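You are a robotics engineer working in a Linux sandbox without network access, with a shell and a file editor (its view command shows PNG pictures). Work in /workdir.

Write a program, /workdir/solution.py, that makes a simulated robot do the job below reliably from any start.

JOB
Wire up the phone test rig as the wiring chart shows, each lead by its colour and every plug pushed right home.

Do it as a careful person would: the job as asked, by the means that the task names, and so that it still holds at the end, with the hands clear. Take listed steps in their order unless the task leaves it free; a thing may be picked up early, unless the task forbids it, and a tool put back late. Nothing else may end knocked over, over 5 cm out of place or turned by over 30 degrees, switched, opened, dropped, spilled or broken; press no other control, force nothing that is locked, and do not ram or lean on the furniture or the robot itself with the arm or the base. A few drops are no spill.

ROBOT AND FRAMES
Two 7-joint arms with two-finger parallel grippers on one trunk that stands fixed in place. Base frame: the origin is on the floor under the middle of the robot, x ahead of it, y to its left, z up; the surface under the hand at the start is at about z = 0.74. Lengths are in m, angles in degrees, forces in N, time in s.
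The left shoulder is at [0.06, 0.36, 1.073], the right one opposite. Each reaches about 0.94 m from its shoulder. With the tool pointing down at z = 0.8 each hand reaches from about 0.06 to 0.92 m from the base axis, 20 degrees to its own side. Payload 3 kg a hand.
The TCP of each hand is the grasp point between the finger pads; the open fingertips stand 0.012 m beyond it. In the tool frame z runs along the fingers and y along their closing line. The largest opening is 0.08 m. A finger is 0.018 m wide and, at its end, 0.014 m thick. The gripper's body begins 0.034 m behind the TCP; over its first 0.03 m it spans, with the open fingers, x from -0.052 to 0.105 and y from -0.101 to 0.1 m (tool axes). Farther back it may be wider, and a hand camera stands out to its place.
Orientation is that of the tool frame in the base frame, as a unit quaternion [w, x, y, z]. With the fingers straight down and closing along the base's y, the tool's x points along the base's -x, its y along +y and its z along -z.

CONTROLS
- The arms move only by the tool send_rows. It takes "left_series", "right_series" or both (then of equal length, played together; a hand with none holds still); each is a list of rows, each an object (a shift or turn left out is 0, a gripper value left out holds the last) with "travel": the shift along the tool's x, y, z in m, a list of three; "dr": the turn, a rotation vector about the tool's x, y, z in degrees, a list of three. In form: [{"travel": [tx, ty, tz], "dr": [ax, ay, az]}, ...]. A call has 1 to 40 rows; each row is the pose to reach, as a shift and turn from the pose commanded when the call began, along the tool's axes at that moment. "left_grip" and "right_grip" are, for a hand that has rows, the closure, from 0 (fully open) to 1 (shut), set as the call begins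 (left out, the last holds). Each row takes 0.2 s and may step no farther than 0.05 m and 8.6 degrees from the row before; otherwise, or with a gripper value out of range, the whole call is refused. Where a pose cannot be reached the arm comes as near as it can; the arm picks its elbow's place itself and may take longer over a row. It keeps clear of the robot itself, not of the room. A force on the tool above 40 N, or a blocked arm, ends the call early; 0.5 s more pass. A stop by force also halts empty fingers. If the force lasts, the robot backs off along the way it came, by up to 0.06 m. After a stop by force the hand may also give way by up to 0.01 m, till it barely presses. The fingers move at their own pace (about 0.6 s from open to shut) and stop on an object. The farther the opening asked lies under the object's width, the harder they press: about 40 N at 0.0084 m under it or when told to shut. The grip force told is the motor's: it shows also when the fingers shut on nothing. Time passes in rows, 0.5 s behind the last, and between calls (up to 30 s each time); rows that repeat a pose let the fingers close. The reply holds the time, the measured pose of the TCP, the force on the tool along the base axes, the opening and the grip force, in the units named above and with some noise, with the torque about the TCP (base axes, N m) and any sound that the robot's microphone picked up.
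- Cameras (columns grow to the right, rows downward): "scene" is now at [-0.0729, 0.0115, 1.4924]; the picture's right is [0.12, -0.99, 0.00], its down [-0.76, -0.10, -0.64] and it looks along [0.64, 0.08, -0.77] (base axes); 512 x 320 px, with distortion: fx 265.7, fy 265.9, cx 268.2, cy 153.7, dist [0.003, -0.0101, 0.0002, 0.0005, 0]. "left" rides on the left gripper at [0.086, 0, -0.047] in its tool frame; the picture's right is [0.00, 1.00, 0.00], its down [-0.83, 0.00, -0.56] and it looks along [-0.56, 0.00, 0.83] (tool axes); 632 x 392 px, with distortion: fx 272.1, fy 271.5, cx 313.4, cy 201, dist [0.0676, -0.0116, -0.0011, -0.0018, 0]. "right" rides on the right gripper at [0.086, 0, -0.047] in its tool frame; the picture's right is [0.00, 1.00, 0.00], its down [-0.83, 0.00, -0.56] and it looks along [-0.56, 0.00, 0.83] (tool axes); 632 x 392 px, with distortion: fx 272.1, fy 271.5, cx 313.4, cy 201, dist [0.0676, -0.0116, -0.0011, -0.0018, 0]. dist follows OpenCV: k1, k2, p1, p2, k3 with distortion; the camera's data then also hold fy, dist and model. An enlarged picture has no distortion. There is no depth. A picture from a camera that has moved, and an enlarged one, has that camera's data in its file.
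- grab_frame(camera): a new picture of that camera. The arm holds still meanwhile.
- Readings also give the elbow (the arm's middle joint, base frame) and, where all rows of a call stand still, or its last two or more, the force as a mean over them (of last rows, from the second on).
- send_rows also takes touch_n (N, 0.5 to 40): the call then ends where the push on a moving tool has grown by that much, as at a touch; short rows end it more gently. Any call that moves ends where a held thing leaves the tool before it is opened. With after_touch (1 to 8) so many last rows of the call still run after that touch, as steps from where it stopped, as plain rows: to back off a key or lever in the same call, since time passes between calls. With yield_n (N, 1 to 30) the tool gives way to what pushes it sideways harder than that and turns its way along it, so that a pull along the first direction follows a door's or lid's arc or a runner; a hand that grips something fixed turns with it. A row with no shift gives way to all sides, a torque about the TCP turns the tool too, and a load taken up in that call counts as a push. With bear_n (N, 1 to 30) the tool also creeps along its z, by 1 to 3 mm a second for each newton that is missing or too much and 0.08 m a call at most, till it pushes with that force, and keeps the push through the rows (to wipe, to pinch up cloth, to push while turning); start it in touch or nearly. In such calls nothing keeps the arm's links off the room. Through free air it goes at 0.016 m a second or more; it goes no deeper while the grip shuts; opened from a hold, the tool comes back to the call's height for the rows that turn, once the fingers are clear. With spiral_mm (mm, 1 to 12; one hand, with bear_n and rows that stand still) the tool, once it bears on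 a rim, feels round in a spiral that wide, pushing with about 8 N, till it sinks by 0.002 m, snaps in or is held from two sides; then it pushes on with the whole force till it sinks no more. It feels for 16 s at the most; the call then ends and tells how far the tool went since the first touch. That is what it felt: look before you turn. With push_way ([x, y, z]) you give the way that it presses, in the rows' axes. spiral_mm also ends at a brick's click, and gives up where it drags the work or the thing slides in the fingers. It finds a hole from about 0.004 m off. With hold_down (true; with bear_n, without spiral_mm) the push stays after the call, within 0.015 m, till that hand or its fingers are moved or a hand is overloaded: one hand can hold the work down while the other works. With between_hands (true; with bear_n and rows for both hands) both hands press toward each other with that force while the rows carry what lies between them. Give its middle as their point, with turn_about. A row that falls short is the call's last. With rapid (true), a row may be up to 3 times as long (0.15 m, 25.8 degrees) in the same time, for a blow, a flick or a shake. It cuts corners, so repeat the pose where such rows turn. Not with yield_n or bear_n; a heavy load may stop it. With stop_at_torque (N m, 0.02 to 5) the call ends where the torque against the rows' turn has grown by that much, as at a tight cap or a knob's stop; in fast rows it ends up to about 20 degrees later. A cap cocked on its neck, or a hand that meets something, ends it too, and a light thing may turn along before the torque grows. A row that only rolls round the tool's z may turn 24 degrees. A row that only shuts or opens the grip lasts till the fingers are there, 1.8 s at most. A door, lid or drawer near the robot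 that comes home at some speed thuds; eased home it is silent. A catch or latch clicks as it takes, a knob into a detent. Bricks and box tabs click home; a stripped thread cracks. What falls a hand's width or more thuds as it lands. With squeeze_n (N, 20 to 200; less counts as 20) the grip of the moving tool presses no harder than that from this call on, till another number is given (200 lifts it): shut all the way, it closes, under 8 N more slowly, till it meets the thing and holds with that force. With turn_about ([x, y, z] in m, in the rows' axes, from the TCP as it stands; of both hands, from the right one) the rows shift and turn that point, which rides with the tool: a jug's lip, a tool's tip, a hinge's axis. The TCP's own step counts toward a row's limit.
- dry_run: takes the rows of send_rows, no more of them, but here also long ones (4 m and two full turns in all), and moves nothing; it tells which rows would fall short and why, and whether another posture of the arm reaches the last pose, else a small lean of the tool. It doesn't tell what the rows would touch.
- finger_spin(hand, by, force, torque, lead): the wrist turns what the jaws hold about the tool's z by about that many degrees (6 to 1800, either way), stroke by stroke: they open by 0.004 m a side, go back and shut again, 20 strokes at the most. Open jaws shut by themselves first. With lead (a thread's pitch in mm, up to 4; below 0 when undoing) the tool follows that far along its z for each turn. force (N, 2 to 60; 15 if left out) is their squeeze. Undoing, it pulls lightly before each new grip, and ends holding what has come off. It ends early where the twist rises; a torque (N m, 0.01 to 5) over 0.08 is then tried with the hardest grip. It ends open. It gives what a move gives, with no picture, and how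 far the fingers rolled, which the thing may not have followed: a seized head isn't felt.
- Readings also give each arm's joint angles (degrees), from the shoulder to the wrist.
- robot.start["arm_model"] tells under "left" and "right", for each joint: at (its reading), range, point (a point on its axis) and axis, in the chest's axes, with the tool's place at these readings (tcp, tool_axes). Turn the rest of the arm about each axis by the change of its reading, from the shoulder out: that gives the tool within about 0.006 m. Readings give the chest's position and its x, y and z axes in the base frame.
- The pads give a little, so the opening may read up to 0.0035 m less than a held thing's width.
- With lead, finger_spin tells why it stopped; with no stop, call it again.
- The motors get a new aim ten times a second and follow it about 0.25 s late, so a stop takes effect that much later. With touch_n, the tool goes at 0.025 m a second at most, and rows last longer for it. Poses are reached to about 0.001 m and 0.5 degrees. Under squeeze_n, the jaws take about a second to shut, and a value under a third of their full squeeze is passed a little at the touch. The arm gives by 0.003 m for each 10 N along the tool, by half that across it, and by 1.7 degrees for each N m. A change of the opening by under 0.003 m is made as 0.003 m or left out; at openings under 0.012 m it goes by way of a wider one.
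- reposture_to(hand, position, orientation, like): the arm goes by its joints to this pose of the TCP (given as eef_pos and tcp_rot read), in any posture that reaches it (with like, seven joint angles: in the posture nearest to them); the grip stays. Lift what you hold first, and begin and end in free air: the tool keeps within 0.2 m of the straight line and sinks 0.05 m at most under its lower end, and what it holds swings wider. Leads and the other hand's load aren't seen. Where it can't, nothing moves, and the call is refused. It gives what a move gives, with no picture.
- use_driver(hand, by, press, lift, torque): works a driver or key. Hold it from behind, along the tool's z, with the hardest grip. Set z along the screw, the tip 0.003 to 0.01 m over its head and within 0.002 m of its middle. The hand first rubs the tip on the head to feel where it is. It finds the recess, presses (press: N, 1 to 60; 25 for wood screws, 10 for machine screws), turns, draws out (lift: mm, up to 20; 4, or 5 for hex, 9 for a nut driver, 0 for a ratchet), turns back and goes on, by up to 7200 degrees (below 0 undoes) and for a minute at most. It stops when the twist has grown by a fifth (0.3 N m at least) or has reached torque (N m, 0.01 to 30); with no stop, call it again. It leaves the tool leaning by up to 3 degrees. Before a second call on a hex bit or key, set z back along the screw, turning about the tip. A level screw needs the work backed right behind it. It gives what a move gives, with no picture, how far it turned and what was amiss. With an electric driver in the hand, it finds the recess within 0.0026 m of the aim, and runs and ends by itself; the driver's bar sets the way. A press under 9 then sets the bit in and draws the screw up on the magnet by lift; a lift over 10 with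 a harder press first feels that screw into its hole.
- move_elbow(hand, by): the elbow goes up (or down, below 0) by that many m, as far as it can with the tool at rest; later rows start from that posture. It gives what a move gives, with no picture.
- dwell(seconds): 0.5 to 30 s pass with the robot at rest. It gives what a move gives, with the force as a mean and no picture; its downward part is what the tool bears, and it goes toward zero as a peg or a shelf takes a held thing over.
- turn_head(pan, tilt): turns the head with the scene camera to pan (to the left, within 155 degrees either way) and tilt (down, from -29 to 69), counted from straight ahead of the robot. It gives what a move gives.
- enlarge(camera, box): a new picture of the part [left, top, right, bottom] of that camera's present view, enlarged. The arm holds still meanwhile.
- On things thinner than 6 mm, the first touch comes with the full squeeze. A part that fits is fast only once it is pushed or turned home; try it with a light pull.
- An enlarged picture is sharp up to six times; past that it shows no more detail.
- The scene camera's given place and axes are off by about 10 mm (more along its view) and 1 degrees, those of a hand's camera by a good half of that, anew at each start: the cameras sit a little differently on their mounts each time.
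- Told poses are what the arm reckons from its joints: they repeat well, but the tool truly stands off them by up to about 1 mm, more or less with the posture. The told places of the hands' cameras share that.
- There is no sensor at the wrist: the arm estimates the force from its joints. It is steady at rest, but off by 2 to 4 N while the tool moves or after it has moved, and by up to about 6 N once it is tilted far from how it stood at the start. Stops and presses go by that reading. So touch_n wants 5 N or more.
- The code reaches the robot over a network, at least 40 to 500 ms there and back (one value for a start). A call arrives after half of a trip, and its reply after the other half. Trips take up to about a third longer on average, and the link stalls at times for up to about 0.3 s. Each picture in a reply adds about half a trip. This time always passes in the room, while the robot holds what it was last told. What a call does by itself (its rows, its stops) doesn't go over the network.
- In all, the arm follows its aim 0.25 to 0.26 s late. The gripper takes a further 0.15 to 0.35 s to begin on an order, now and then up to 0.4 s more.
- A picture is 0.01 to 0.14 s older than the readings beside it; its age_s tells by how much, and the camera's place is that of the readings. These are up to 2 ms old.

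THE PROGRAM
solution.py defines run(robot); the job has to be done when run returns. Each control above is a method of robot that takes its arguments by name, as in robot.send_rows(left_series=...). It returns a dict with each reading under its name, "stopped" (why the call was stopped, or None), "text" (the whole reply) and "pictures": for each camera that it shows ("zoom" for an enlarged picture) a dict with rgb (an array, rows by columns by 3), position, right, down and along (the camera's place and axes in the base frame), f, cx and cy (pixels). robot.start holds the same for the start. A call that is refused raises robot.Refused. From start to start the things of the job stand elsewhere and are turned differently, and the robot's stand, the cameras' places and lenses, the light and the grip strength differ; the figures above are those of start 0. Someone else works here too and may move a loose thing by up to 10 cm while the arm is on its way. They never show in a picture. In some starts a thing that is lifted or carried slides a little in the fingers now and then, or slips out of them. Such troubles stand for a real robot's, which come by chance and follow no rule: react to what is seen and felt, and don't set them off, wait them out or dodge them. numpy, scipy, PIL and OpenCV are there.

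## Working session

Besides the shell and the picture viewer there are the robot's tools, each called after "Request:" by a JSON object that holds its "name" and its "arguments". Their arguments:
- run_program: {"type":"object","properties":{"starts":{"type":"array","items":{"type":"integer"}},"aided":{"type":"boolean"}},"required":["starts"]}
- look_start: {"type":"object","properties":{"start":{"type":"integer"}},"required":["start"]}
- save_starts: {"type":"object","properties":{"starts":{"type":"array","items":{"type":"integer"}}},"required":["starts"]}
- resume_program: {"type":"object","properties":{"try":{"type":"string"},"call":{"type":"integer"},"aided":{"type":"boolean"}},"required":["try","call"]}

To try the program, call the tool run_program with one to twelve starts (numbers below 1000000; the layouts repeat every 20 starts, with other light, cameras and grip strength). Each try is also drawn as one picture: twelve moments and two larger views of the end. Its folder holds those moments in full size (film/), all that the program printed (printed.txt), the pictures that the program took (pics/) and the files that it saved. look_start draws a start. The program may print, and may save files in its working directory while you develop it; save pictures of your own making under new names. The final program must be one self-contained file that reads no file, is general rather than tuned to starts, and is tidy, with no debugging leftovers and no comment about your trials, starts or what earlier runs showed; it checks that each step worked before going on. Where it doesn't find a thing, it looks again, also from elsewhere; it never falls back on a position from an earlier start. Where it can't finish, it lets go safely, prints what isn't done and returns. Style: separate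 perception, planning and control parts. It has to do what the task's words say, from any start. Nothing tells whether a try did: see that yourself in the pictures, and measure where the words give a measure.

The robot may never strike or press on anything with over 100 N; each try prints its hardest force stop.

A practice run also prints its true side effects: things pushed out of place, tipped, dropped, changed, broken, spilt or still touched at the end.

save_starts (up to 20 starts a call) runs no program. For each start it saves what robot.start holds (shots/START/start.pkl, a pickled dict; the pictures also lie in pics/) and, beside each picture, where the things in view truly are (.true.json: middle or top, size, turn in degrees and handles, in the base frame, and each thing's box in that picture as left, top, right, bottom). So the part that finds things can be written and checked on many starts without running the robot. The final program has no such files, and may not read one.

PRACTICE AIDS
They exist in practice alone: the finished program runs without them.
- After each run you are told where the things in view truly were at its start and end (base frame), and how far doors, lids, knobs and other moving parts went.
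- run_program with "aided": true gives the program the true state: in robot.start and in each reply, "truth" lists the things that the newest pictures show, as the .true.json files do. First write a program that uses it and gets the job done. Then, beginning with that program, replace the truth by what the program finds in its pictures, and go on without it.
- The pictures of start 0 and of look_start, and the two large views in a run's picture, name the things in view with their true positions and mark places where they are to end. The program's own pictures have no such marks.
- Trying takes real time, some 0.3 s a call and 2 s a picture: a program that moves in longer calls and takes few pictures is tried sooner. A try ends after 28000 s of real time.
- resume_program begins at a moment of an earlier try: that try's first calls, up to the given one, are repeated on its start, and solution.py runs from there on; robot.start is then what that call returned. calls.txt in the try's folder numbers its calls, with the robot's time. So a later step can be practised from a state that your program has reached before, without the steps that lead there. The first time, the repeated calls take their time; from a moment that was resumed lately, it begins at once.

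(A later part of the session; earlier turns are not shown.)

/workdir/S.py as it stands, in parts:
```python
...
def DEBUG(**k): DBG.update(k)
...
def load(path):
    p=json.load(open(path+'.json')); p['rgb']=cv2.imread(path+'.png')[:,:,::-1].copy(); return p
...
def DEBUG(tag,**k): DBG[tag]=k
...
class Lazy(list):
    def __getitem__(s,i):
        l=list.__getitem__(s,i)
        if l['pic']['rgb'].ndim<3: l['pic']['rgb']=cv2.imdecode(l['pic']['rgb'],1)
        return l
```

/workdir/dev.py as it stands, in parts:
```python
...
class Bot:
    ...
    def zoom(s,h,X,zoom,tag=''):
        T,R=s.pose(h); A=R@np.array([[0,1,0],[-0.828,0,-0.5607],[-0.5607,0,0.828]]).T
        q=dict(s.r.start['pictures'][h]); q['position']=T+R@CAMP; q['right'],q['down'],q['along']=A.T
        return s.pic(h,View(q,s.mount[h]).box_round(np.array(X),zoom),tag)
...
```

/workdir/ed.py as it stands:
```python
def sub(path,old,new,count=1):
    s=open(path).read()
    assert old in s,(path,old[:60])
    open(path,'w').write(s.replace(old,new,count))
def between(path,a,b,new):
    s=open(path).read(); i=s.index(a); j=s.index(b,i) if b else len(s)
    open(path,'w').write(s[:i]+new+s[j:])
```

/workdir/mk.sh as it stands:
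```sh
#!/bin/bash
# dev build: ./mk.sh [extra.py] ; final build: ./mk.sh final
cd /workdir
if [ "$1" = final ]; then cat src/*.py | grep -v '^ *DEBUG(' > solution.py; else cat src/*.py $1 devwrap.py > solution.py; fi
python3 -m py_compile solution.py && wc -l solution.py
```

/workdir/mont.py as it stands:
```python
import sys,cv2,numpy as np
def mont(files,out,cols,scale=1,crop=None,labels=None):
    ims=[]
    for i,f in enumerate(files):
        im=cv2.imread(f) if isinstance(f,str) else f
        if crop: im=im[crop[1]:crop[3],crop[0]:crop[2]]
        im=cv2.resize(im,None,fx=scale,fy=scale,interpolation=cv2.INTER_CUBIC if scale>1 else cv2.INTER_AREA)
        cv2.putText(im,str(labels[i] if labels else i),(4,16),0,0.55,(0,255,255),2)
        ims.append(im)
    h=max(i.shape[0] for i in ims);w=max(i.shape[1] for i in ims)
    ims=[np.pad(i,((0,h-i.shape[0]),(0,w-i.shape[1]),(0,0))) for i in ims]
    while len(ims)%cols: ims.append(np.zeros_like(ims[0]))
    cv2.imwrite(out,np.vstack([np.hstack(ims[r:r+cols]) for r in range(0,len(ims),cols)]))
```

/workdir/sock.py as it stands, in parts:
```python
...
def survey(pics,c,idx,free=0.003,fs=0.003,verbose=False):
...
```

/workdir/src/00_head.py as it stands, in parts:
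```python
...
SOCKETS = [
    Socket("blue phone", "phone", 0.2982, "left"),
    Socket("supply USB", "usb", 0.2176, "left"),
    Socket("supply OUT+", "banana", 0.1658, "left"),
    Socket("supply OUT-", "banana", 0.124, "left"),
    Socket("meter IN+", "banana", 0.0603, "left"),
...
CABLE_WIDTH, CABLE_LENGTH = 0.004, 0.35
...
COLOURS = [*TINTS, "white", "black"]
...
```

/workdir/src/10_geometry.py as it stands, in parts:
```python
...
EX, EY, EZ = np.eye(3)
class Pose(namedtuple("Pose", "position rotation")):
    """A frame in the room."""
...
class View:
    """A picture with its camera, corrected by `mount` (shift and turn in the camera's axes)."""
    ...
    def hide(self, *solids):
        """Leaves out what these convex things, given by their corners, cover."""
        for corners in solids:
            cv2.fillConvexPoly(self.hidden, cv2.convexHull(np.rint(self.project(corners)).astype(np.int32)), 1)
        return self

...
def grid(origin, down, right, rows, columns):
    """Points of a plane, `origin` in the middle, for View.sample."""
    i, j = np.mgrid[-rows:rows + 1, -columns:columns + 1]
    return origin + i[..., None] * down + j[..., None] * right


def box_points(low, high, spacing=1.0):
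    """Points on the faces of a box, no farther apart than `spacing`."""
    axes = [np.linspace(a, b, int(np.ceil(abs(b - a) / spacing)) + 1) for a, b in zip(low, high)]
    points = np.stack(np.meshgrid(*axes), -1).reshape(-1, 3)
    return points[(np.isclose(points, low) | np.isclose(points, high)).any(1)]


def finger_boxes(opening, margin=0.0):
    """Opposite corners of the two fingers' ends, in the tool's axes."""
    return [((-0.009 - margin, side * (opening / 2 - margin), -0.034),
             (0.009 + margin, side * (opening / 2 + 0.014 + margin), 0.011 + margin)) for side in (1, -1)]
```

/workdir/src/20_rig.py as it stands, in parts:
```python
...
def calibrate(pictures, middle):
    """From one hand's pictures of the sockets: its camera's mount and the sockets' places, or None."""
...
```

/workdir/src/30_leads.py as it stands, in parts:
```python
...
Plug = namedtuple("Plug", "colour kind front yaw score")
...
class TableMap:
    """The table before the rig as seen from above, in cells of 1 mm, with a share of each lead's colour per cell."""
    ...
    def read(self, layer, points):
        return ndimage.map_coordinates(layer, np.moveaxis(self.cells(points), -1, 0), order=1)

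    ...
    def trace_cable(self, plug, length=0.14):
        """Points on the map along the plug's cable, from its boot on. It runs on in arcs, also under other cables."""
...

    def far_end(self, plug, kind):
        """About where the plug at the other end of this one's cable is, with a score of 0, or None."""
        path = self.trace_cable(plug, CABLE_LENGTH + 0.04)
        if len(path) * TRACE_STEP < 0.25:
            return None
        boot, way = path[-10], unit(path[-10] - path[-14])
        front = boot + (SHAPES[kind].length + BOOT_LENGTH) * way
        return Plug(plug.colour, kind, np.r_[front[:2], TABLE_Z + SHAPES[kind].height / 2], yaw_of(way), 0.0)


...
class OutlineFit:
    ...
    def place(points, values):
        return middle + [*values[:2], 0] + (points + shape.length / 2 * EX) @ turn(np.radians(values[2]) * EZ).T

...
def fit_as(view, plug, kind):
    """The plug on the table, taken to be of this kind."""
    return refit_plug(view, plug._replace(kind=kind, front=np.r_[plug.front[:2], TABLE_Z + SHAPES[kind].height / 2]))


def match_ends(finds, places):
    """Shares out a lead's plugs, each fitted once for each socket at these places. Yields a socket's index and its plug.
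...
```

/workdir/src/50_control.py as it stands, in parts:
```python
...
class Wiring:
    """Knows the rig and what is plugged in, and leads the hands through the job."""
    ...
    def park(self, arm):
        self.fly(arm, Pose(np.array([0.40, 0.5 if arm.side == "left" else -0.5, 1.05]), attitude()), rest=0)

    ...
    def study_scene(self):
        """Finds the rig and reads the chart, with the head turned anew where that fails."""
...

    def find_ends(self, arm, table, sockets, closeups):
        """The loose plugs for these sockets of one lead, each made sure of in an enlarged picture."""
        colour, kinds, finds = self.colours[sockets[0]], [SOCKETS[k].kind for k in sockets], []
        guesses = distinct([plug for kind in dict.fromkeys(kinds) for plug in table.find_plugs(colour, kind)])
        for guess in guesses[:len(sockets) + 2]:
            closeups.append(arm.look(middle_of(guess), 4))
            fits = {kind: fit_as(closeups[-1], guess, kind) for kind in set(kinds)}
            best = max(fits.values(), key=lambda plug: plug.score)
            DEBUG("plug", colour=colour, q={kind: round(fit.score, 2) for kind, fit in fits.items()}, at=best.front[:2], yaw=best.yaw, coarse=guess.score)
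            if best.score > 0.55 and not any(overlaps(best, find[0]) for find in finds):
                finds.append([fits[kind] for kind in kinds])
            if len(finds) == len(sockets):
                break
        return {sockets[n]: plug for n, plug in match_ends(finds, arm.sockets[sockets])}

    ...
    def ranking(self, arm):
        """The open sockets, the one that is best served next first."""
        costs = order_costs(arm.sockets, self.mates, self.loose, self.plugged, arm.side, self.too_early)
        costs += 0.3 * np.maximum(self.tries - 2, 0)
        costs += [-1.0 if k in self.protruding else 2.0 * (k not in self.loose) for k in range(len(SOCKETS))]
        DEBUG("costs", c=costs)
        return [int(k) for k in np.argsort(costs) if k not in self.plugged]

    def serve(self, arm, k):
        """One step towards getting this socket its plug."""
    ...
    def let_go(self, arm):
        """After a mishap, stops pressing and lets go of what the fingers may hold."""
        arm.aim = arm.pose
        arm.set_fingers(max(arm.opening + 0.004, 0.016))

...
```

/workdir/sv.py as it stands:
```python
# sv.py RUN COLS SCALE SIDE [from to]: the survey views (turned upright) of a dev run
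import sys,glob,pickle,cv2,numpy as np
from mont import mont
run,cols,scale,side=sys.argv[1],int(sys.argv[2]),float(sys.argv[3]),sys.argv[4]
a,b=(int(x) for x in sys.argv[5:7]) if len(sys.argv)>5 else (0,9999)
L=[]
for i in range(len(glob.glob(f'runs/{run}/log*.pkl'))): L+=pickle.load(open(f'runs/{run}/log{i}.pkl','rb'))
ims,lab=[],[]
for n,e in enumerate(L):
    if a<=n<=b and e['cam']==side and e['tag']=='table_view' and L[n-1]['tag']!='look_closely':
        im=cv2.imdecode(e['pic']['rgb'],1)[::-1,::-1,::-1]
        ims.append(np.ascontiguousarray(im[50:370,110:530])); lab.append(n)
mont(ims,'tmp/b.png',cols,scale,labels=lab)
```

View /workdir/tmp/b.png

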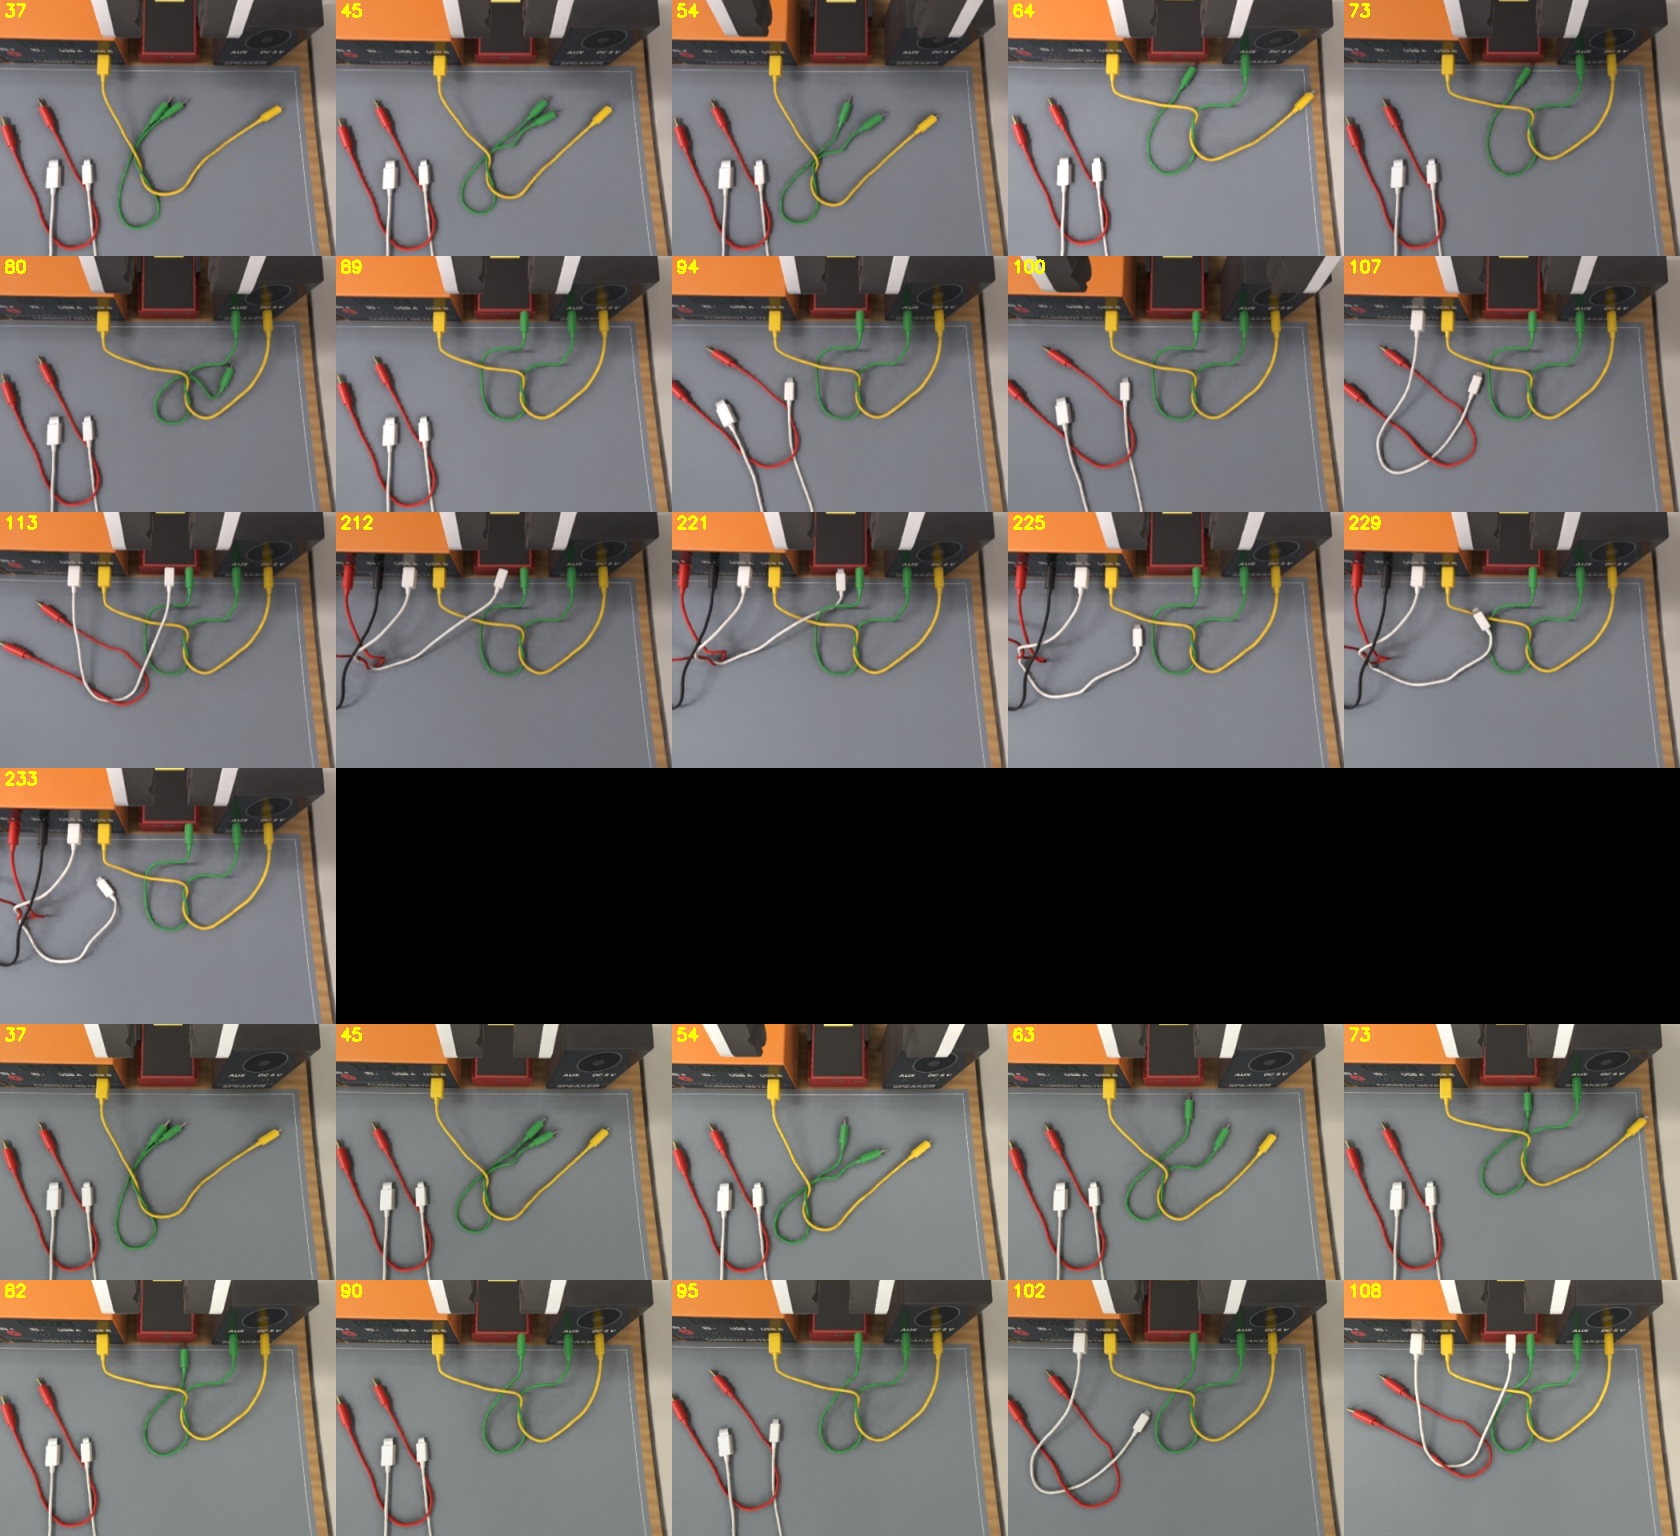

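```bash
cd /workdir && ls shots | tr '\n' ' '; cat t25.py; cat > tmp/ord.py <<'E'

def run(robot):
    w=Wiring(robot)
    for arm in w.arms.values(): w.park(arm)
    w.study_scene(); arm=w.arms['right']; w.calibrate(arm)
    order=ORDER
    for count in range(9):
        try:
            w.survey(arm)
            todo=[k for k in order if k not in w.plugged]
            if not todo: break
            w.ranking(arm)
            w.serve(arm,todo[0])
        except Mishap as m:
            DEBUG("MISHAP", what=str(m)); w.let_go(arm)
    print(order,count,sorted(w.plugged)); w.park(arm)
E
(echo; echo "ORDER=[9,10,7,11]"; cat tmp/ord.py) > tmp/ord1.py; ./mk.sh tmp/ord1.py
```

```text
0 1 10 11 12 13 14 15 16 17 18 19 2 3 4 44 5 6 64 7 78 8 9 # replay the planner on logged close looks: t25.py RUN:p,k:p,k ...   (p = the table view of the close look)
from S import *
import sys
COL='blue blue red black red black white yellow white green green yellow'.split()
st=pickle.load(open('shots/0/start.pkl','rb'))
def planner_of(l,closeups=()):
    S=l['sockets']; meter=S.mean(0)-np.mean([s.offset for s in SOCKETS])*EY
    v=View(l['pic'],l['mount']); ks=l.get('ins') or []
    v.hide(*[Pose(*l['pose']).place(box_points(*b)) for b in finger_boxes(l['gap'],0.002)],*[box_points(*plugged_box(S[j],SOCKETS[j].kind,0.002)) for j in ks])
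    t=TableMap(v,meter,closeups)
    K=Kinematics(st,l['cam']); j0=l['joints'] if 'joints' in l else K.follow(K.rest,K.forward(K.rest)[0].path_to([Pose(*l['pose'])]))[0]
    bulky=sum((l.get('bulky') or {}).values(),[])
    ob=Obstacles(device_boxes(S)+bulky+[standing_box(a,b,b[2]) for a,b in [plugged_box(S[j],SOCKETS[j].kind) for j in ks]])
    return t,Planner(t,Obstacles(device_boxes(S)),ob,lambda g:K.best_posture(j0,g),[Plug(COL[j],SOCKETS[j].kind,S[j],0,1) for j in ks],[]),ks,S
def draw(t,pl,step,centre=None):
    Z=2; im=cv2.resize(np.ascontiguousarray(t.rgb[:,:,::-1]),None,fx=Z,fy=Z,interpolation=cv2.INTER_CUBIC); px=lambda p:tuple(int(a*Z+Z/2) for a in t.cells(p)[::-1])
    for p in pl.hanging: cv2.circle(im,px(p),1,(255,0,255),-1)
    if step:
        g=step.grasp
        for pose,o,col in [(g.pose,g.opening,(0,255,255))]+([(step.way[-1],g.opening,(255,255,0))] if step.way else [])+([(g.pose.shifted(g.entry),0,(0,128,255))] if g.entry is not None else []):
            for b in finger_boxes(o):
                q=pose.place(box_points(*b)); q=q[q[:,2]<np.median(q[:,2])]; cv2.polylines(im,[cv2.convexHull(np.array([px(p) for p in q]))],True,col,1)
    return im[:250*Z,(330-125)*Z:(330+125)*Z]
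def replay(L,n,k):
    l=L[n]; c=L[n-1]; cv=View(c['pic'],c['mount']); t,pl,ks,S=planner_of(l,[cv]); plug=refit_plug(cv,Plug(*c['plug']))
    if plug.score<0.5: plug=Plug(*c['plug'])._replace(score=0.0)
    mate=[j for j in range(12) if COL[j]==COL[k] and j!=k][0]; t0=time.time()
    step=pl.next_step(plug,S[k],Plug(COL[mate],SOCKETS[mate].kind,S[mate],0,1) if mate in ks else None,np.sign(k-mate))
    print(n,k,f'q{plug.score:.2f}',step and (np.round([*step.grasp[1:6],step.grasp.cost],3),step.grasp.entry,step.grasp.blockers,step.way and step.way[-1].position),round(time.time()-t0,1))
    im=draw(t,pl,step); cv2.putText(im,f'p{n} k{k}',(5,490),0,0.6,(255,255,255),2); return im
def sheet(ims,cols=3):
    cols=min(cols,len(ims))
    while len(ims)%cols: ims.append(0*ims[0])
    cv2.imwrite('tmp/a.png',np.vstack([np.hstack(ims[i:i+cols]) for i in range(0,len(ims),cols)]))
if __name__=='__main__':
    ims=[]
    for a in sys.argv[1:]:
        run,*items=a.split(':'); L=getlog(run)
        for it in items: ims.append(replay(L,*map(int,it.split(','))))
    sheet(ims)
1907 solution.py
```

Request:
{"name": "run_program", "arguments": {"starts": [130,90], "aided": true}}

```text
start 130: the program ran to its end; ended at 304 s after 175 calls; force stops 0; side effects: none; picture: runs/029_start130/film.png
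truly, at the start (base frame, m): blue lead middle [0.376, 0.188, 0.742]; blue phone plug middle [0.486, 0.204, 0.744], turned -96.0 degrees; blue usb plug middle [0.48, 0.149, 0.744], turned -96.0 degrees; red lead middle [0.415, -0.139, 0.743]; red banana plug middle [0.498, -0.061, 0.745], turned -66.0 degrees; red banana plug middle [0.526, -0.11, 0.745], turned -61.0 degrees; black lead middle [0.411, 0.079, 0.742]; black banana plug middle [0.525, 0.091, 0.745], turned -98.0 degrees; black banana plug middle [0.517, 0.036, 0.745], turned -98.0 degrees; white lead middle [0.334, -0.164, 0.743]; white usb plug middle [0.439, -0.129, 0.745], turned -86.0 degrees; white phone plug middle [0.442, -0.175, 0.745], turned -82.0 degrees; yellow lead middle [0.438, -0.399, 0.743]; yellow usb plug middle [0.545, -0.402, 0.744], turned -105.0 degrees; yellow power plug middle [0.54, -0.458, 0.745], turned -108.0 degrees; green lead middle [0.398, -0.334, 0.743]
truly, at the end (base frame, m): blue lead middle [0.376, 0.188, 0.742]; blue phone plug middle [0.486, 0.204, 0.744], turned -96.0 degrees; blue usb plug middle [0.48, 0.149, 0.744], turned -96.0 degrees; red lead middle [0.415, -0.139, 0.743]; red banana plug middle [0.498, -0.061, 0.745], turned -66.0 degrees; red banana plug middle [0.526, -0.11, 0.745], turned -61.0 degrees; black lead middle [0.411, 0.079, 0.742]; black banana plug middle [0.525, 0.091, 0.745], turned -98.0 degrees; black banana plug middle [0.517, 0.036, 0.745], turned -98.0 degrees; white lead middle [0.334, -0.164, 0.743]; white usb plug middle [0.439, -0.129, 0.745], turned -86.0 degrees; white phone plug middle [0.442, -0.175, 0.745], turned -82.0 degrees; yellow lead middle [0.506, -0.31, 0.765]; yellow usb plug middle [0.591, -0.198, 0.776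], turned -89.0 degrees; yellow power plug middle [0.591, -0.421, 0.777], turned -92.0 degrees; green lead middle [0.523, -0.293, 0.763]
[9, 10, 7, 11] 4 [7, 9, 10, 11]

start 90: the program ran to its end; ended at 309 s after 154 calls; force stops 0; side effects: none; picture: runs/029_start90/film.png
truly, at the start (base frame, m): blue lead middle [0.376, 0.188, 0.742]; blue phone plug middle [0.486, 0.204, 0.744], turned -96.0 degrees; blue usb plug middle [0.48, 0.149, 0.744], turned -96.0 degrees; red lead middle [0.415, -0.139, 0.743]; red banana plug middle [0.498, -0.061, 0.745], turned -66.0 degrees; red banana plug middle [0.526, -0.11, 0.745], turned -61.0 degrees; black lead middle [0.411, 0.079, 0.742]; black banana plug middle [0.525, 0.091, 0.745], turned -98.0 degrees; black banana plug middle [0.517, 0.036, 0.745], turned -98.0 degrees; white lead middle [0.334, -0.164, 0.743]; white usb plug middle [0.439, -0.129, 0.745], turned -86.0 degrees; white phone plug middle [0.442, -0.175, 0.745], turned -82.0 degrees; yellow lead middle [0.438, -0.399, 0.743]; yellow usb plug middle [0.545, -0.402, 0.744], turned -105.0 degrees; yellow power plug middle [0.54, -0.458, 0.745], turned -108.0 degrees; green lead middle [0.398, -0.334, 0.743]
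truly, at the end (base frame, m): blue lead middle [0.376, 0.188, 0.742]; blue phone plug middle [0.486, 0.204, 0.744], turned -96.0 degrees; blue usb plug middle [0.48, 0.149, 0.744], turned -96.0 degrees; red lead middle [0.415, -0.139, 0.743]; red banana plug middle [0.498, -0.061, 0.745], turned -66.0 degrees; red banana plug middle [0.526, -0.11, 0.745], turned -61.0 degrees; black lead middle [0.411, 0.079, 0.742]; black banana plug middle [0.525, 0.091, 0.745], turned -98.0 degrees; black banana plug middle [0.517, 0.036, 0.745], turned -98.0 degrees; white lead middle [0.334, -0.164, 0.743]; white usb plug middle [0.439, -0.129, 0.745], turned -86.0 degrees; white phone plug middle [0.442, -0.175, 0.745], turned -82.0 degrees; yellow lead middle [0.506, -0.311, 0.764]; yellow usb plug middle [0.591, -0.198, 0.776], turned -89.0 degrees; yellow power plug middle [0.592, -0.421, 0.776], turned -90.0 degrees; green lead middle [0.521, -0.295, 0.763]
[9, 10, 7, 11] 4 [7, 9, 10, 11]
```

```bash
cd /workdir && cp tmp/solution_v10_final.py solution.py; python3 p2.py 26 029_start130 029_start90; python3 sv.py 029_start130 5 0.8 right && cp tmp/b.png tmp/c.png && python3 sv.py 029_start90 5 0.8 right && python3 -c "
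import cv2,numpy as np
cv2.imwrite('tmp/b.png',np.vstack([cv2.imread('tmp/c.png'),cv2.imread('tmp/b.png')]))"; grep costs runs/028_start130/out.txt | head -3; for d in runs/*; do [ -f $d/log0.pkl ] && echo -n "${d#runs/} "; done; cat S.py
```

```text
start130  9 10 7~4 11 | 304s
start90  9 10 7~8 11 | 308s
80s c46 p25 costs c=[1.1 1.2 3.2 2.7 3.8 1.2 1.  0.9 1.1 0.9 1.  1. ]
95s c55 p32 costs c=[1.8 1.8 3.6 3.3 4.2 1.9 1.4 1.3 1.5 1.3 1.4 1.3]
152s c84 p42 costs c=[1.4 1.5 3.2 3.  3.9 1.5 1.1 inf 1.6 2.5 0.9 0.9]
017_start1 017_start10 017_start12 017_start13 017_start17 017_start4 017_start5 017_start9 018_start0 018_start10 018_start14 018_start15 018_start16 018_start18 018_start19 018_start2 018_start3 018_start7 018_start8 018_start9 019_start21 019_start23 019_start24 019_start25 019_start26 019_start27 019_start30 019_start31 019_start32 019_start33 019_start37 019_start38 020_start20 020_start22 020_start28 020_start29 020_start34 020_start35 020_start36 020_start39 020_start44 020_start50 020_start53 020_start58 022_start44 025_start64 026_start61 026_start70 026_start73 026_start78 028_start110 028_start130 028_start150 028_start90 029_start130 029_start90 import glob as _g, json, pickle, time
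DBG={}
def DEBUG(**k): DBG.update(k)
for _f in sorted(_g.glob('/workdir/src/*.py')): exec(compile(open(_f).read(),_f,'exec'))
from mont import mont
np.set_printoptions(precision=4,suppress=True,linewidth=200)
def load(path):
    p=json.load(open(path+'.json')); p['rgb']=cv2.imread(path+'.png')[:,:,::-1].copy(); return p
CAM_AXES=np.array([[0,1,0],[-0.828,0,-0.5607],[-0.5607,0,0.828]]).T
def toolframe(l,h):
    st=l['state']; q=st[h+'_tcp_rot']
    return np.array(st[h+'_eef_pos']),Rotation.from_quat([*q[1:],q[0]]).as_matrix()
def tri(obs):
    A=np.zeros((3,3));b=np.zeros(3)
    for v,uv in obs:
        d=unit(v.rays([uv])[0]); M=np.eye(3)-np.outer(d,d); A+=M;b+=M@v.position
    return np.linalg.solve(A,b)
def true_plug(t):
    c,k=t['name'].split()[:2]; s=SHAPES[k]; yaw=wrap(t['yaw']+90)
    return Plug(c,k,np.array(t['centre'])+heading(yaw)*((0.009+s.length+s.tip)/2-s.tip),yaw,1)
def draw_pts(im,v,pts,col=(0,255,0)):
    w,n=outline(v,pts)
    for p in v.project(w@pts): cv2.circle(im,(int(p[0]*8),int(p[1]*8)),6,col,-1,cv2.LINE_AA,3)
def plug_pts(p): return p.front+body_points(SHAPES[p.kind])@turn(np.radians(p.yaw)*EZ).T
KINDS={'blue':['phone','usb'],'red':['banana'],'black':['banana'],'white':['usb','phone'],'yellow':['usb','power'],'green':['audio']}
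def DEBUG(tag,**k): DBG[tag]=k
def getlog(run):
    L=sum((pickle.load(open(f,'rb')) for f in sorted(_g.glob(f'/workdir/runs/{run}/log*.pkl'))),[])
    return Lazy(L)
class Lazy(list):
    def __getitem__(s,i):
        l=list.__getitem__(s,i)
        if l['pic']['rgb'].ndim<3: l['pic']['rgb']=cv2.imdecode(l['pic']['rgb'],1)
        return l
```

View /workdir/tmp/b.png

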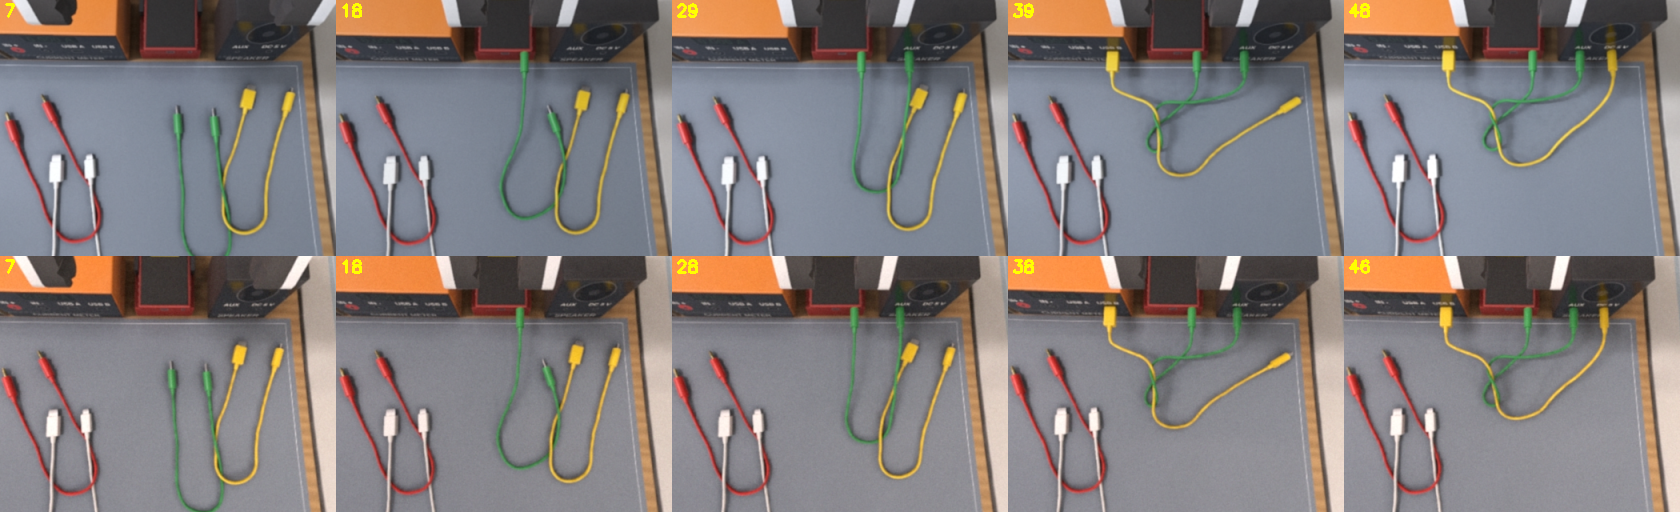

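```bash
cd /workdir && cat ed.py && python3 - <<'E'
from ed import *
sub('src/30_leads.py','''    def far_end(self, plug, kind):''','''    def touches(self, ends, plug):
        """Whether the plug's cable meets that of the lead with these ends."""
        own, *others = (self.trace_cable(end, CABLE_LENGTH / 2) for end in (plug, *ends))
        return np.linalg.norm(own[:, None] - np.vstack(others), axis=-1).min() < CABLE_WIDTH

    def far_end(self, plug, kind):''')
E
cat > t44.py <<'E'
# replay the first surveys of logged runs; list the pairs whose cables touch
from S import *
import sys
COL='blue blue red black red black white yellow white green green yellow'.split()
MATES=[next(n for n,o in enumerate(COL) if o==c and n!=k) for k,c in enumerate(COL)]
ims=[]
for run in sys.argv[1:]:
    L=Lazy(pickle.load(open(f'runs/{run}/log0.pkl','rb'))); loose={}; out=[]; halves={}
    for side in ('right','left'):
        n=next(i for i in range(len(L)) if list.__getitem__(L,i)['tag'] in('table_view','survey') and list.__getitem__(L,i)['cam']==side)
        l=L[n]; S=l['sockets']; meter=S.mean(0)-np.mean([s.offset for s in SOCKETS])*EY
        v=View(l['pic'],l['mount']); v.hide(*[Pose(*l['pose']).place(box_points(*b)) for b in finger_boxes(l['gap'],0.002)])
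        cl=[]; finds={}
        i=n+1
        while L[i]['tag']=='find_ends':
            c=L[i]; cv=View(c['pic'],c['mount']); cl.append(cv); g=Plug(*c['guess']); ks=[k for k in range(12) if COL[k]==g.colour]
            f=[fit_as(cv,g,SOCKETS[k].kind) for k in ks]
            if max(p.score for p in f)>0.55: finds.setdefault(g.colour,[]).append(f)
            i+=1
        for c,f in finds.items():
            ks=[k for k in range(12) if COL[k]==c]; loose.update({ks[a]:p for a,p in match_ends(f,S[ks])})
        t=TableMap(v,meter,cl); halves[side]=t
    for k,p in loose.items():
        t=halves[SOCKETS[k].hand]
        for n,o in loose.items():
            if o.colour!=p.colour and t.touches([q for q in (o,loose.get(MATES[n])) if q],p):
                out.append(f"{k}>{n}"+('*' if (o.front[1]-p.front[1])*(S[k][1]-o.front[1])>0 else ''))
    print(run,len(loose),*out)
    pts=grid(np.array([meter[0]-0.16,meter[1],TableMap.HEIGHT]),-0.002*EX,-0.002*EY,82,215); im=np.zeros((*pts.shape[:2],3),np.uint8)
    for side,sl in(('left',slice(0,215)),('right',slice(215,None))):
        im[:,sl]=np.dstack([halves[side].read(halves[side].rgb[...,c],pts[:,sl]) for c in(2,1,0)])
    cv2.putText(im,str(int(run.split('start')[1])%20),(3,160),0,0.6,(0,255,255),2); ims.append(im)
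while len(ims)%4: ims.append(0*ims[0])
cv2.imwrite('tmp/b.png',np.vstack([np.hstack(ims[i:i+4]) for i in range(0,len(ims),4)]))
E
python3 t44.py 020_start20 026_start61 020_start22 019_start23 019_start24 019_start25 019_start26 019_start27 020_start28 020_start29 028_start130 019_start31 019_start32 026_start73 020_start34 020_start35 020_start36 019_start37 026_start78 020_start39
```

```text
def sub(path,old,new,count=1):
    s=open(path).read()
    assert old in s,(path,old[:60])
    open(path,'w').write(s.replace(old,new,count))
def between(path,a,b,new):
    s=open(path).read(); i=s.index(a); j=s.index(b,i) if b else len(s)
    open(path,'w').write(s[:i]+new+s[j:])
020_start20 12 7>10 7>9* 9>7* 9>11 4>5 4>3 2>5 2>3 5>4* 5>2* 3>4 3>2
026_start61 12 7>9* 7>10* 9>11 9>7 10>11 10>7
020_start22 12 2>5 2>3 5>2* 5>4*
019_start23 12 6>10 6>9 9>8 9>6
019_start24 12 11>10 11>9 9>7* 9>11
019_start25 12 8>9* 8>10 9>8 9>6 1>5 1>3* 5>0 5>1
019_start26 12 8>2 8>4 6>2 6>4 2>8 2>6 4>8 4>6
019_start27 12
020_start28 12
020_start29 12 7>9* 7>10* 9>7 9>11
028_start130 12 8>2 8>4 6>2 6>4 7>10* 7>9* 10>11 10>7 2>8 2>6 4>8 4>6
019_start31 12 2>5* 2>3 5>2* 5>4* 3>2 3>4
019_start32 12 2>5* 2>3 5>4* 5>2*
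026_start73 12 6>2 6>4* 2>5 2>3 4>8 4>6* 5>2* 5>4*
020_start34 12 7>10* 7>9* 10>7* 10>11
020_start35 12 0>5 0>3 1>5 1>3 3>0 3>1
020_start36 12
019_start37 12
026_start78 12 8>9 8>10 10>8* 10>6 2>5* 2>3 4>5 4>3 5>2* 5>4*
020_start39 12 6>2 6>4 11>10 11>9 9>7* 9>11
```

View /workdir/tmp/b.png

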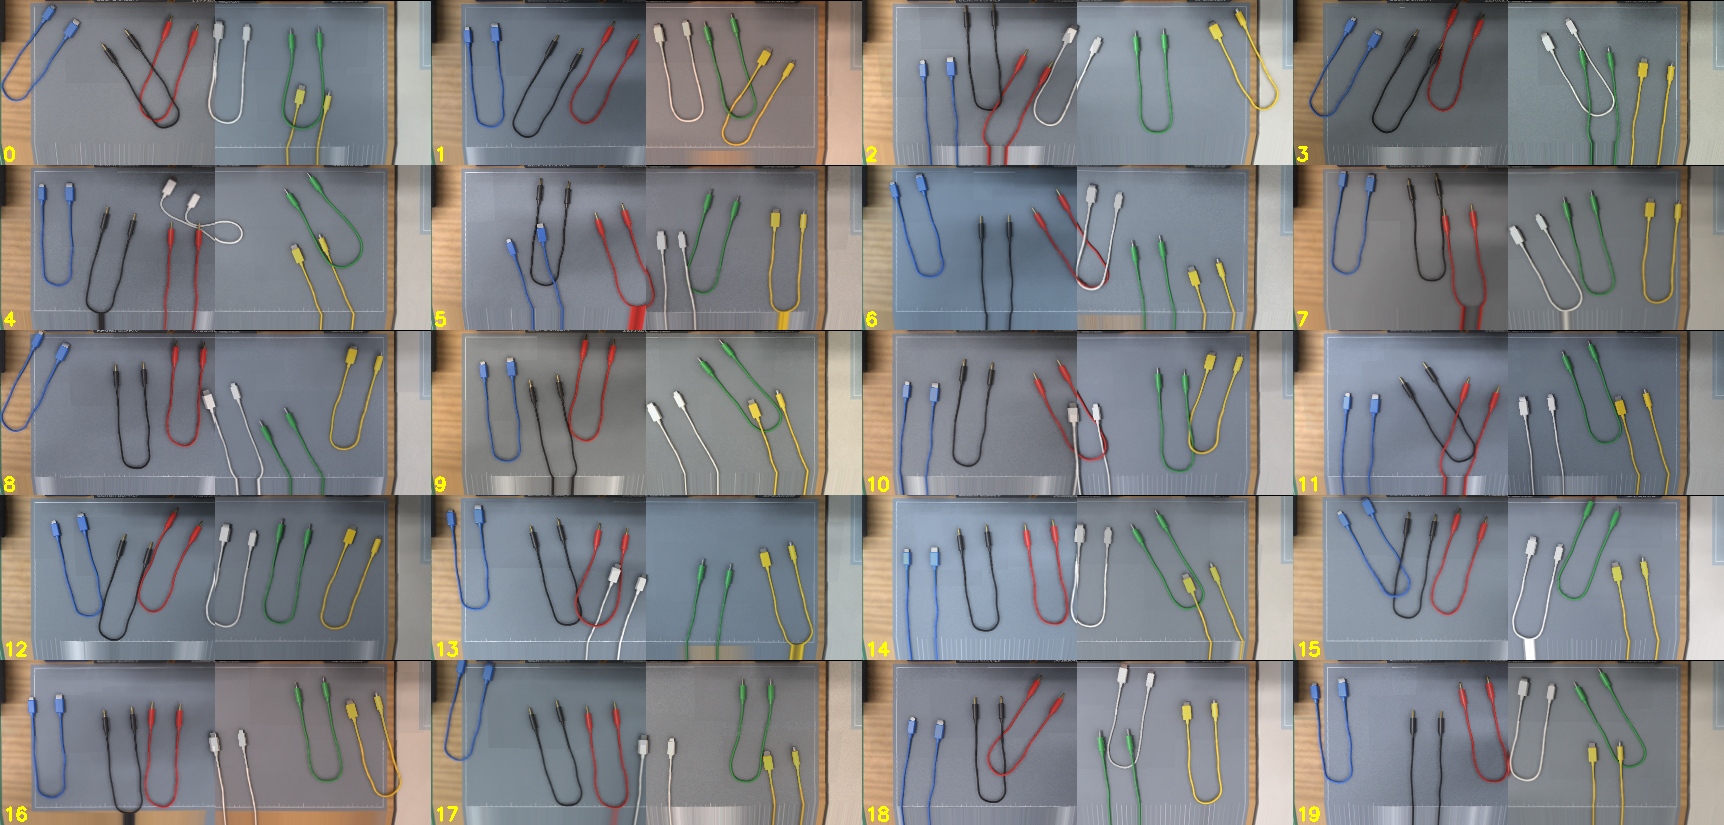

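```bash
cd /workdir && python3 - <<'E'
from ed import *
between('t44.py','    for k,p in loose.items():\n        t=halves','    print(run','''    for k,p in loose.items():
        t=halves[SOCKETS[k].hand]; path=t.trace_cable(p,0.14)
        if len(path)<2: continue
        fine=ndimage.zoom(path,(4,1),order=1); own=t.read(t.shares[p.colour],fine)
        for c in COLOURS:
            over=(t.read(t.shares[c],fine)-own>0.4)
            if over.any():
                star=any((o.front[1]-p.front[1])*(S[k][1]-o.front[1])>0 for o in loose.values() if o.colour==c)
                out.append(f"{k}<{c}:{over.sum()}@{np.argmax(over)}"+'*'*star)
''')
E
python3 t44.py 020_start20 018_start0 026_start61 019_start21 020_start22 019_start23 019_start24 025_start64 019_start25 019_start26 019_start27 020_start28 020_start29 018_start9 028_start130 028_start90 028_start110 028_start150 026_start70 020_start50 019_start30 018_start10 019_start31 019_start32 026_start73 020_start53 020_start34 018_start14 020_start35 020_start36 019_start37 026_start78 020_start58 020_start39
```

```text
020_start20 12 7<green:3@39* 2<black:6@58
018_start0 12 7<green:3@39* 2<black:6@57
026_start61 12 7<green:3@109* 10<yellow:4@95
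019_start21 12 7<green:3@109* 10<yellow:4@95
020_start22 12 6<black:1@46 2<black:5@55
019_start23 12
019_start24 12 6<black:5@104 8<black:3@50 11<green:4@21Traceback (most recent call last):
  File "/workdir/t44.py", line 10, in <module>
    n=next(i for i in range(len(L)) if list.__getitem__(L,i)['tag'] in('table_view','survey') and list.__getitem__(L,i)['cam']==side)
StopIteration
```

```bash
cd /workdir && python3 t44.py 020_start44 019_start25 019_start26 019_start27 020_start28 020_start29 018_start9 028_start130 028_start90 028_start110 028_start150 026_start70 020_start50 019_start30 018_start10 019_start31 019_start32 026_start73 020_start53 020_start34 018_start14 020_start35 020_start36 019_start37 026_start78 020_start58 020_start39; python3 p2.py 30 020_start20 018_start0 026_start61 019_start21 020_start29 020_start34 026_start70 020_start50 019_start30 019_start24 020_start44| cut -c1-420
```

```text
020_start44 12 8<black:3@50 6<black:3@110 11<green:6@20
019_start25 12
019_start26 12 4<white:7@64
019_start27 12
020_start28 12
020_start29 12
018_start9 12
028_start130 12 8<red:4@61 7<green:8@114* 10<yellow:7@111 2<white:8@128 4<white:13@107
028_start90 12 8<red:5@60 7<green:10@113* 10<yellow:8@111 2<white:7@128 4<white:12@108
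028_start110 12 8<red:5@60 7<green:9@113* 10<yellow:7@111 2<white:8@127 4<white:11@109
028_start150 12 8<red:5@61 7<green:9@111* 10<yellow:7@111 2<white:7@128 4<white:12@108
026_start70 12 8<red:5@60 7<green:9@114* 10<yellow:7@111 2<white:7@129 4<white:12@109
020_start50 12 8<red:5@60 7<green:11@113* 10<yellow:7@111 2<white:8@127 4<white:12@107
019_start30 12 8<red:4@60 7<green:11@114* 10<yellow:8@111 2<white:8@127 4<white:13@107
018_start10 12 8<red:4@61 7<green:11@113* 10<yellow:7@111 2<white:6@129 4<white:12@108
019_start31 12 5<red:5@70* 3<red:7@114
019_start32 12
026_start73 12 6<red:4@95* 5<red:13@101*
020_start53 12 6<red:4@95* 5<red:13@101*
020_start34 12
018_start14 12
020_start35 12 1<black:2@107 3<blue:6@118
020_start36 12
019_start37 12
026_start78 12 6<black:7@126 2<black:4@90* 5<red:6@103*
020_start58 12 2<black:4@91* 5<red:6@103*
020_start39 12
start20  4 5 2 3 1 S0(p67,r69,c74) 0 8 7 6~0 S10(p111,r45,c30) 10 11 9 | 708s
start0  4 5 2 3 1 S0(p67,r69,c74) 0 8 7(c60,p93) 6~0 S10(p111,r53,c38) 10 11 9 | 691s
start61  1 5 2 4~24 3~20!slip[65] 0 3 6 11 8 7 10~0 9~4 0 1 3 2 5 4 6 7 11 9 10 8 | 1066s
start21  1 5 2 4~24 3~16 0 6 11 8 7 10~0 9~4 | 735s
start29  5 2 3 1 0 4 S7(p79,r77,c77)LIMIT 10!bad[90] 10 11!bad[112] S11(p121,r17,c14) 11(c56,p131) 7 S9(p148,r47,c34) 9 8 6 | 1019s
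start34  4 5 2 3 1 0 11 8 7 10~0 9~0 6 | 657s
start70  11 7~0 10 9~24POP!stop[64] S8(p75,r43,c71) 6 S9(p94,r71,c78) 8 S9(p110,r53,c38) 4 5 3 1 0 2 9 7~16(c45,p182) 0 1 3 2 5 4 6 7 10 11 8 9!stop[221] 8 | 1236s
start50  7 S10(p44,r63,c56) S10(p52,r95,c98) S9(p59,r15,c45) 9 10!bad[79] S8(p87,r43,c69) S6(p95,r15,c60)!grip[96] 6(c55,p104) 8~8 S4(p129,r21,c28) S4(p139,r21,c28) 4 5 2 3 1 0 10 S11(p205,r15,c17) 11 | 1024s
start30  11 7~0 10 9~24!stop[64] S9~24(p71,r45,c45) 9~0 S8(p86,r43,c67) 6 8 4 5 3 1 0 2 | 775s
start24  S11(p34,r84,c70) S11(p43,r52,c38) 8 6 S11(p71,r60,c46) 5 4 2 3 1 0 7 11 S10(p150,r135,c124) 10 9~4 | 796s
start44  S11(p34,r84,c70) S11(p43,r52,c46) 8 6 11(c70,p71) 7 S10(p86,r71,c86) 10 9~20 5 4 1 0 2 3!NOSTEP[151] 3!NOSTEP[155] 3!NOSTEP[159] 3!NOSTEP[163] 3!NOSTEP[167] 3!NOSTEP[171] 3!NOSTEP[175] 3!NOSTEP[179] 3!NOSTEP[183] 3!NOSTEP[187] 3!NOSTEP[191] 3!NOSTEP[195] 3!NOSTEP[199] 3!NOSTEP[203] 3!NOSTEP[207] 3!NOSTEP[211]
```

```bash
cd /workdir && python3 p2.py 16 019_start31 026_start73 020_start53 019_start33 026_start78 020_start58 019_start38 020_start22 019_start23 019_start25 019_start26 019_start27 020_start28 019_start32 020_start35 020_start36 019_start37 020_start39| cut -c1-250; for d in runs/023_* runs/027_*; do echo "${d#runs/}: $(grep -c Going $d/printed.txt) $(tail -1 $d/calls.txt | cut -c1-30)"; done
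```

```text
start31  0 4 5 2 3 1 6 11 8 S7(p106,r69,c54)LIMIT 7 S10(p119,r55,c42) 10 9~0 | 888s
start73  10 11 9 7~16(c80,p61) 8 6 4 5 2 3 S1(p121,r47,c50) 1 S0(p132,r77,c66) 0 6 7
start53  10 11 9 7~16 8 6 4 5!miss[100] 5 3 S1(p126,r47,c50) 1 S0(p139,r77,c66) 0 2 | 820s
start33  10 11 7~0 9~0(c97,p62) 8 6!slip[78] 6 4 5 3 S1(p122,r47,c50) 1 S0(p135,r77,c66) 0 2 | 816s
start78  0 4 5 2 3 1 S10(p79,r15,c60) 7 10 9 S6~4(p116,r47,c40) 6~4 11~16(c85,p130) S8(p137,r43,c30) 8~0 0
start58  0 4 5 2 3 1 11 7 S10(p98,r77,c62) 10 8 9 S6~8(p126,r47,c42) 6 | 759s
start38  0 4 5 3 1 S2~0(p69,r49,c39) 2 11 7 S10(p104,r77,c62)LIMIT 10 8 9 S6~8(p132,r47,c42)!stop[132]^ S6~8(p138,r45,c38)!stop[138] S6(p144,r61,c46)!stop[144]
start22  0 10!bad[46] 7 S10(p67,r17,c0) 10!bad[79] S11(p88,r46,c50) 11!bad[99] 11 8 6 4 5 3 1 2 10!bad[183]
start23  S0(p27,r17,c12) 0 4 5 2 3~0 1 10 11 9(c119,p109) 6 7~20 8 | 715s
start25  0 1(c83,p37) 4 5 2 3~8 6 10 8 11(c54,p107) 7~8 9~8 | 651s
start26  1 S0(p37,r69,c58) 0 4 5 2 3 6~0 10 9 11 8 S7(p128,r45,c37) 7 | 701s
start27  5 2(c51,p37) S3~8(p46,r65,c58)!grip[46] S3~12(p53,r71,c64) 3 1 S0(p75,r77,c66) 0 4~0 6 10 9 8 7 11 | 755s
start28  S1(p27,r17,c0) 2 10 7~0 9 S11(p82,r17,c30)!stop[83] S11~0(p89,r102,c123)^ 11~0 8 6 4 5~4 3 1 S0(p151,r85,c90) 0 | 872s
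start32  0 4 5(c40,p46) 1 3 S2~4(p67,r47,c37) 2 6 10 9 8 7~0 11 | 750s
start35  4 5 2 3 S1~0(p61,r119,c139) 1 0 6 11 9 8 7 10 | 669s
start36  5 2 3 1 0 4 6 10 11 9 8 7~0 | 760s
start37  4 5 2 3 S1(p61,r63,c78) 1 S0(p72,r85,c90) 0 6 11 9 8 7 10~8 | 863s
start39  1 S0(p37,r53,c42) 0 4 5 2 3 6 S11(p97,r60,c46) 10 9 8 11(c70,p129) 7 | 664s
023_start60: 0 447 765.4 s send_rows
023_start61: 0 427 662.2 s send_rows
023_start62: 1 463 707.0 s send_rows
023_start64: 4 656 1237.0 s send_rows
023_start65: 0 449 691.5 s send_rows
023_start67: 1 465 706.7 s send_rows
023_start68: 3 592 1027.7 s send_rows
023_start69: 0 432 720.2 s send_rows
023_start70: 2 663 1063.7 s send_rows
023_start73: 0 472 735.6 s send_rows
023_start75: 3 543 882.4 s send_rows
023_start78: 0 509 854.9 s send_rows
027_start82: 1 461 728.3 s send_rows
027_start83: 0 445 683.9 s send_rows
027_start84: 1 575 1130.8 s send_rows
027_start86: 0 453 723.6 s send_rows
027_start90: 20 1340 2755.4 s send_rows
027_start91: 0 453 846.2 s send_rows
027_start92: 0 438 633.0 s send_rows
027_start94: 0 423 750.8 s send_rows
027_start96: 1 479 783.3 s send_rows
027_start97: 0 449 704.6 s send_rows
027_start98: 1 512 790.2 s send_rows
027_start99: 0 451 717.1 s send_rows
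```

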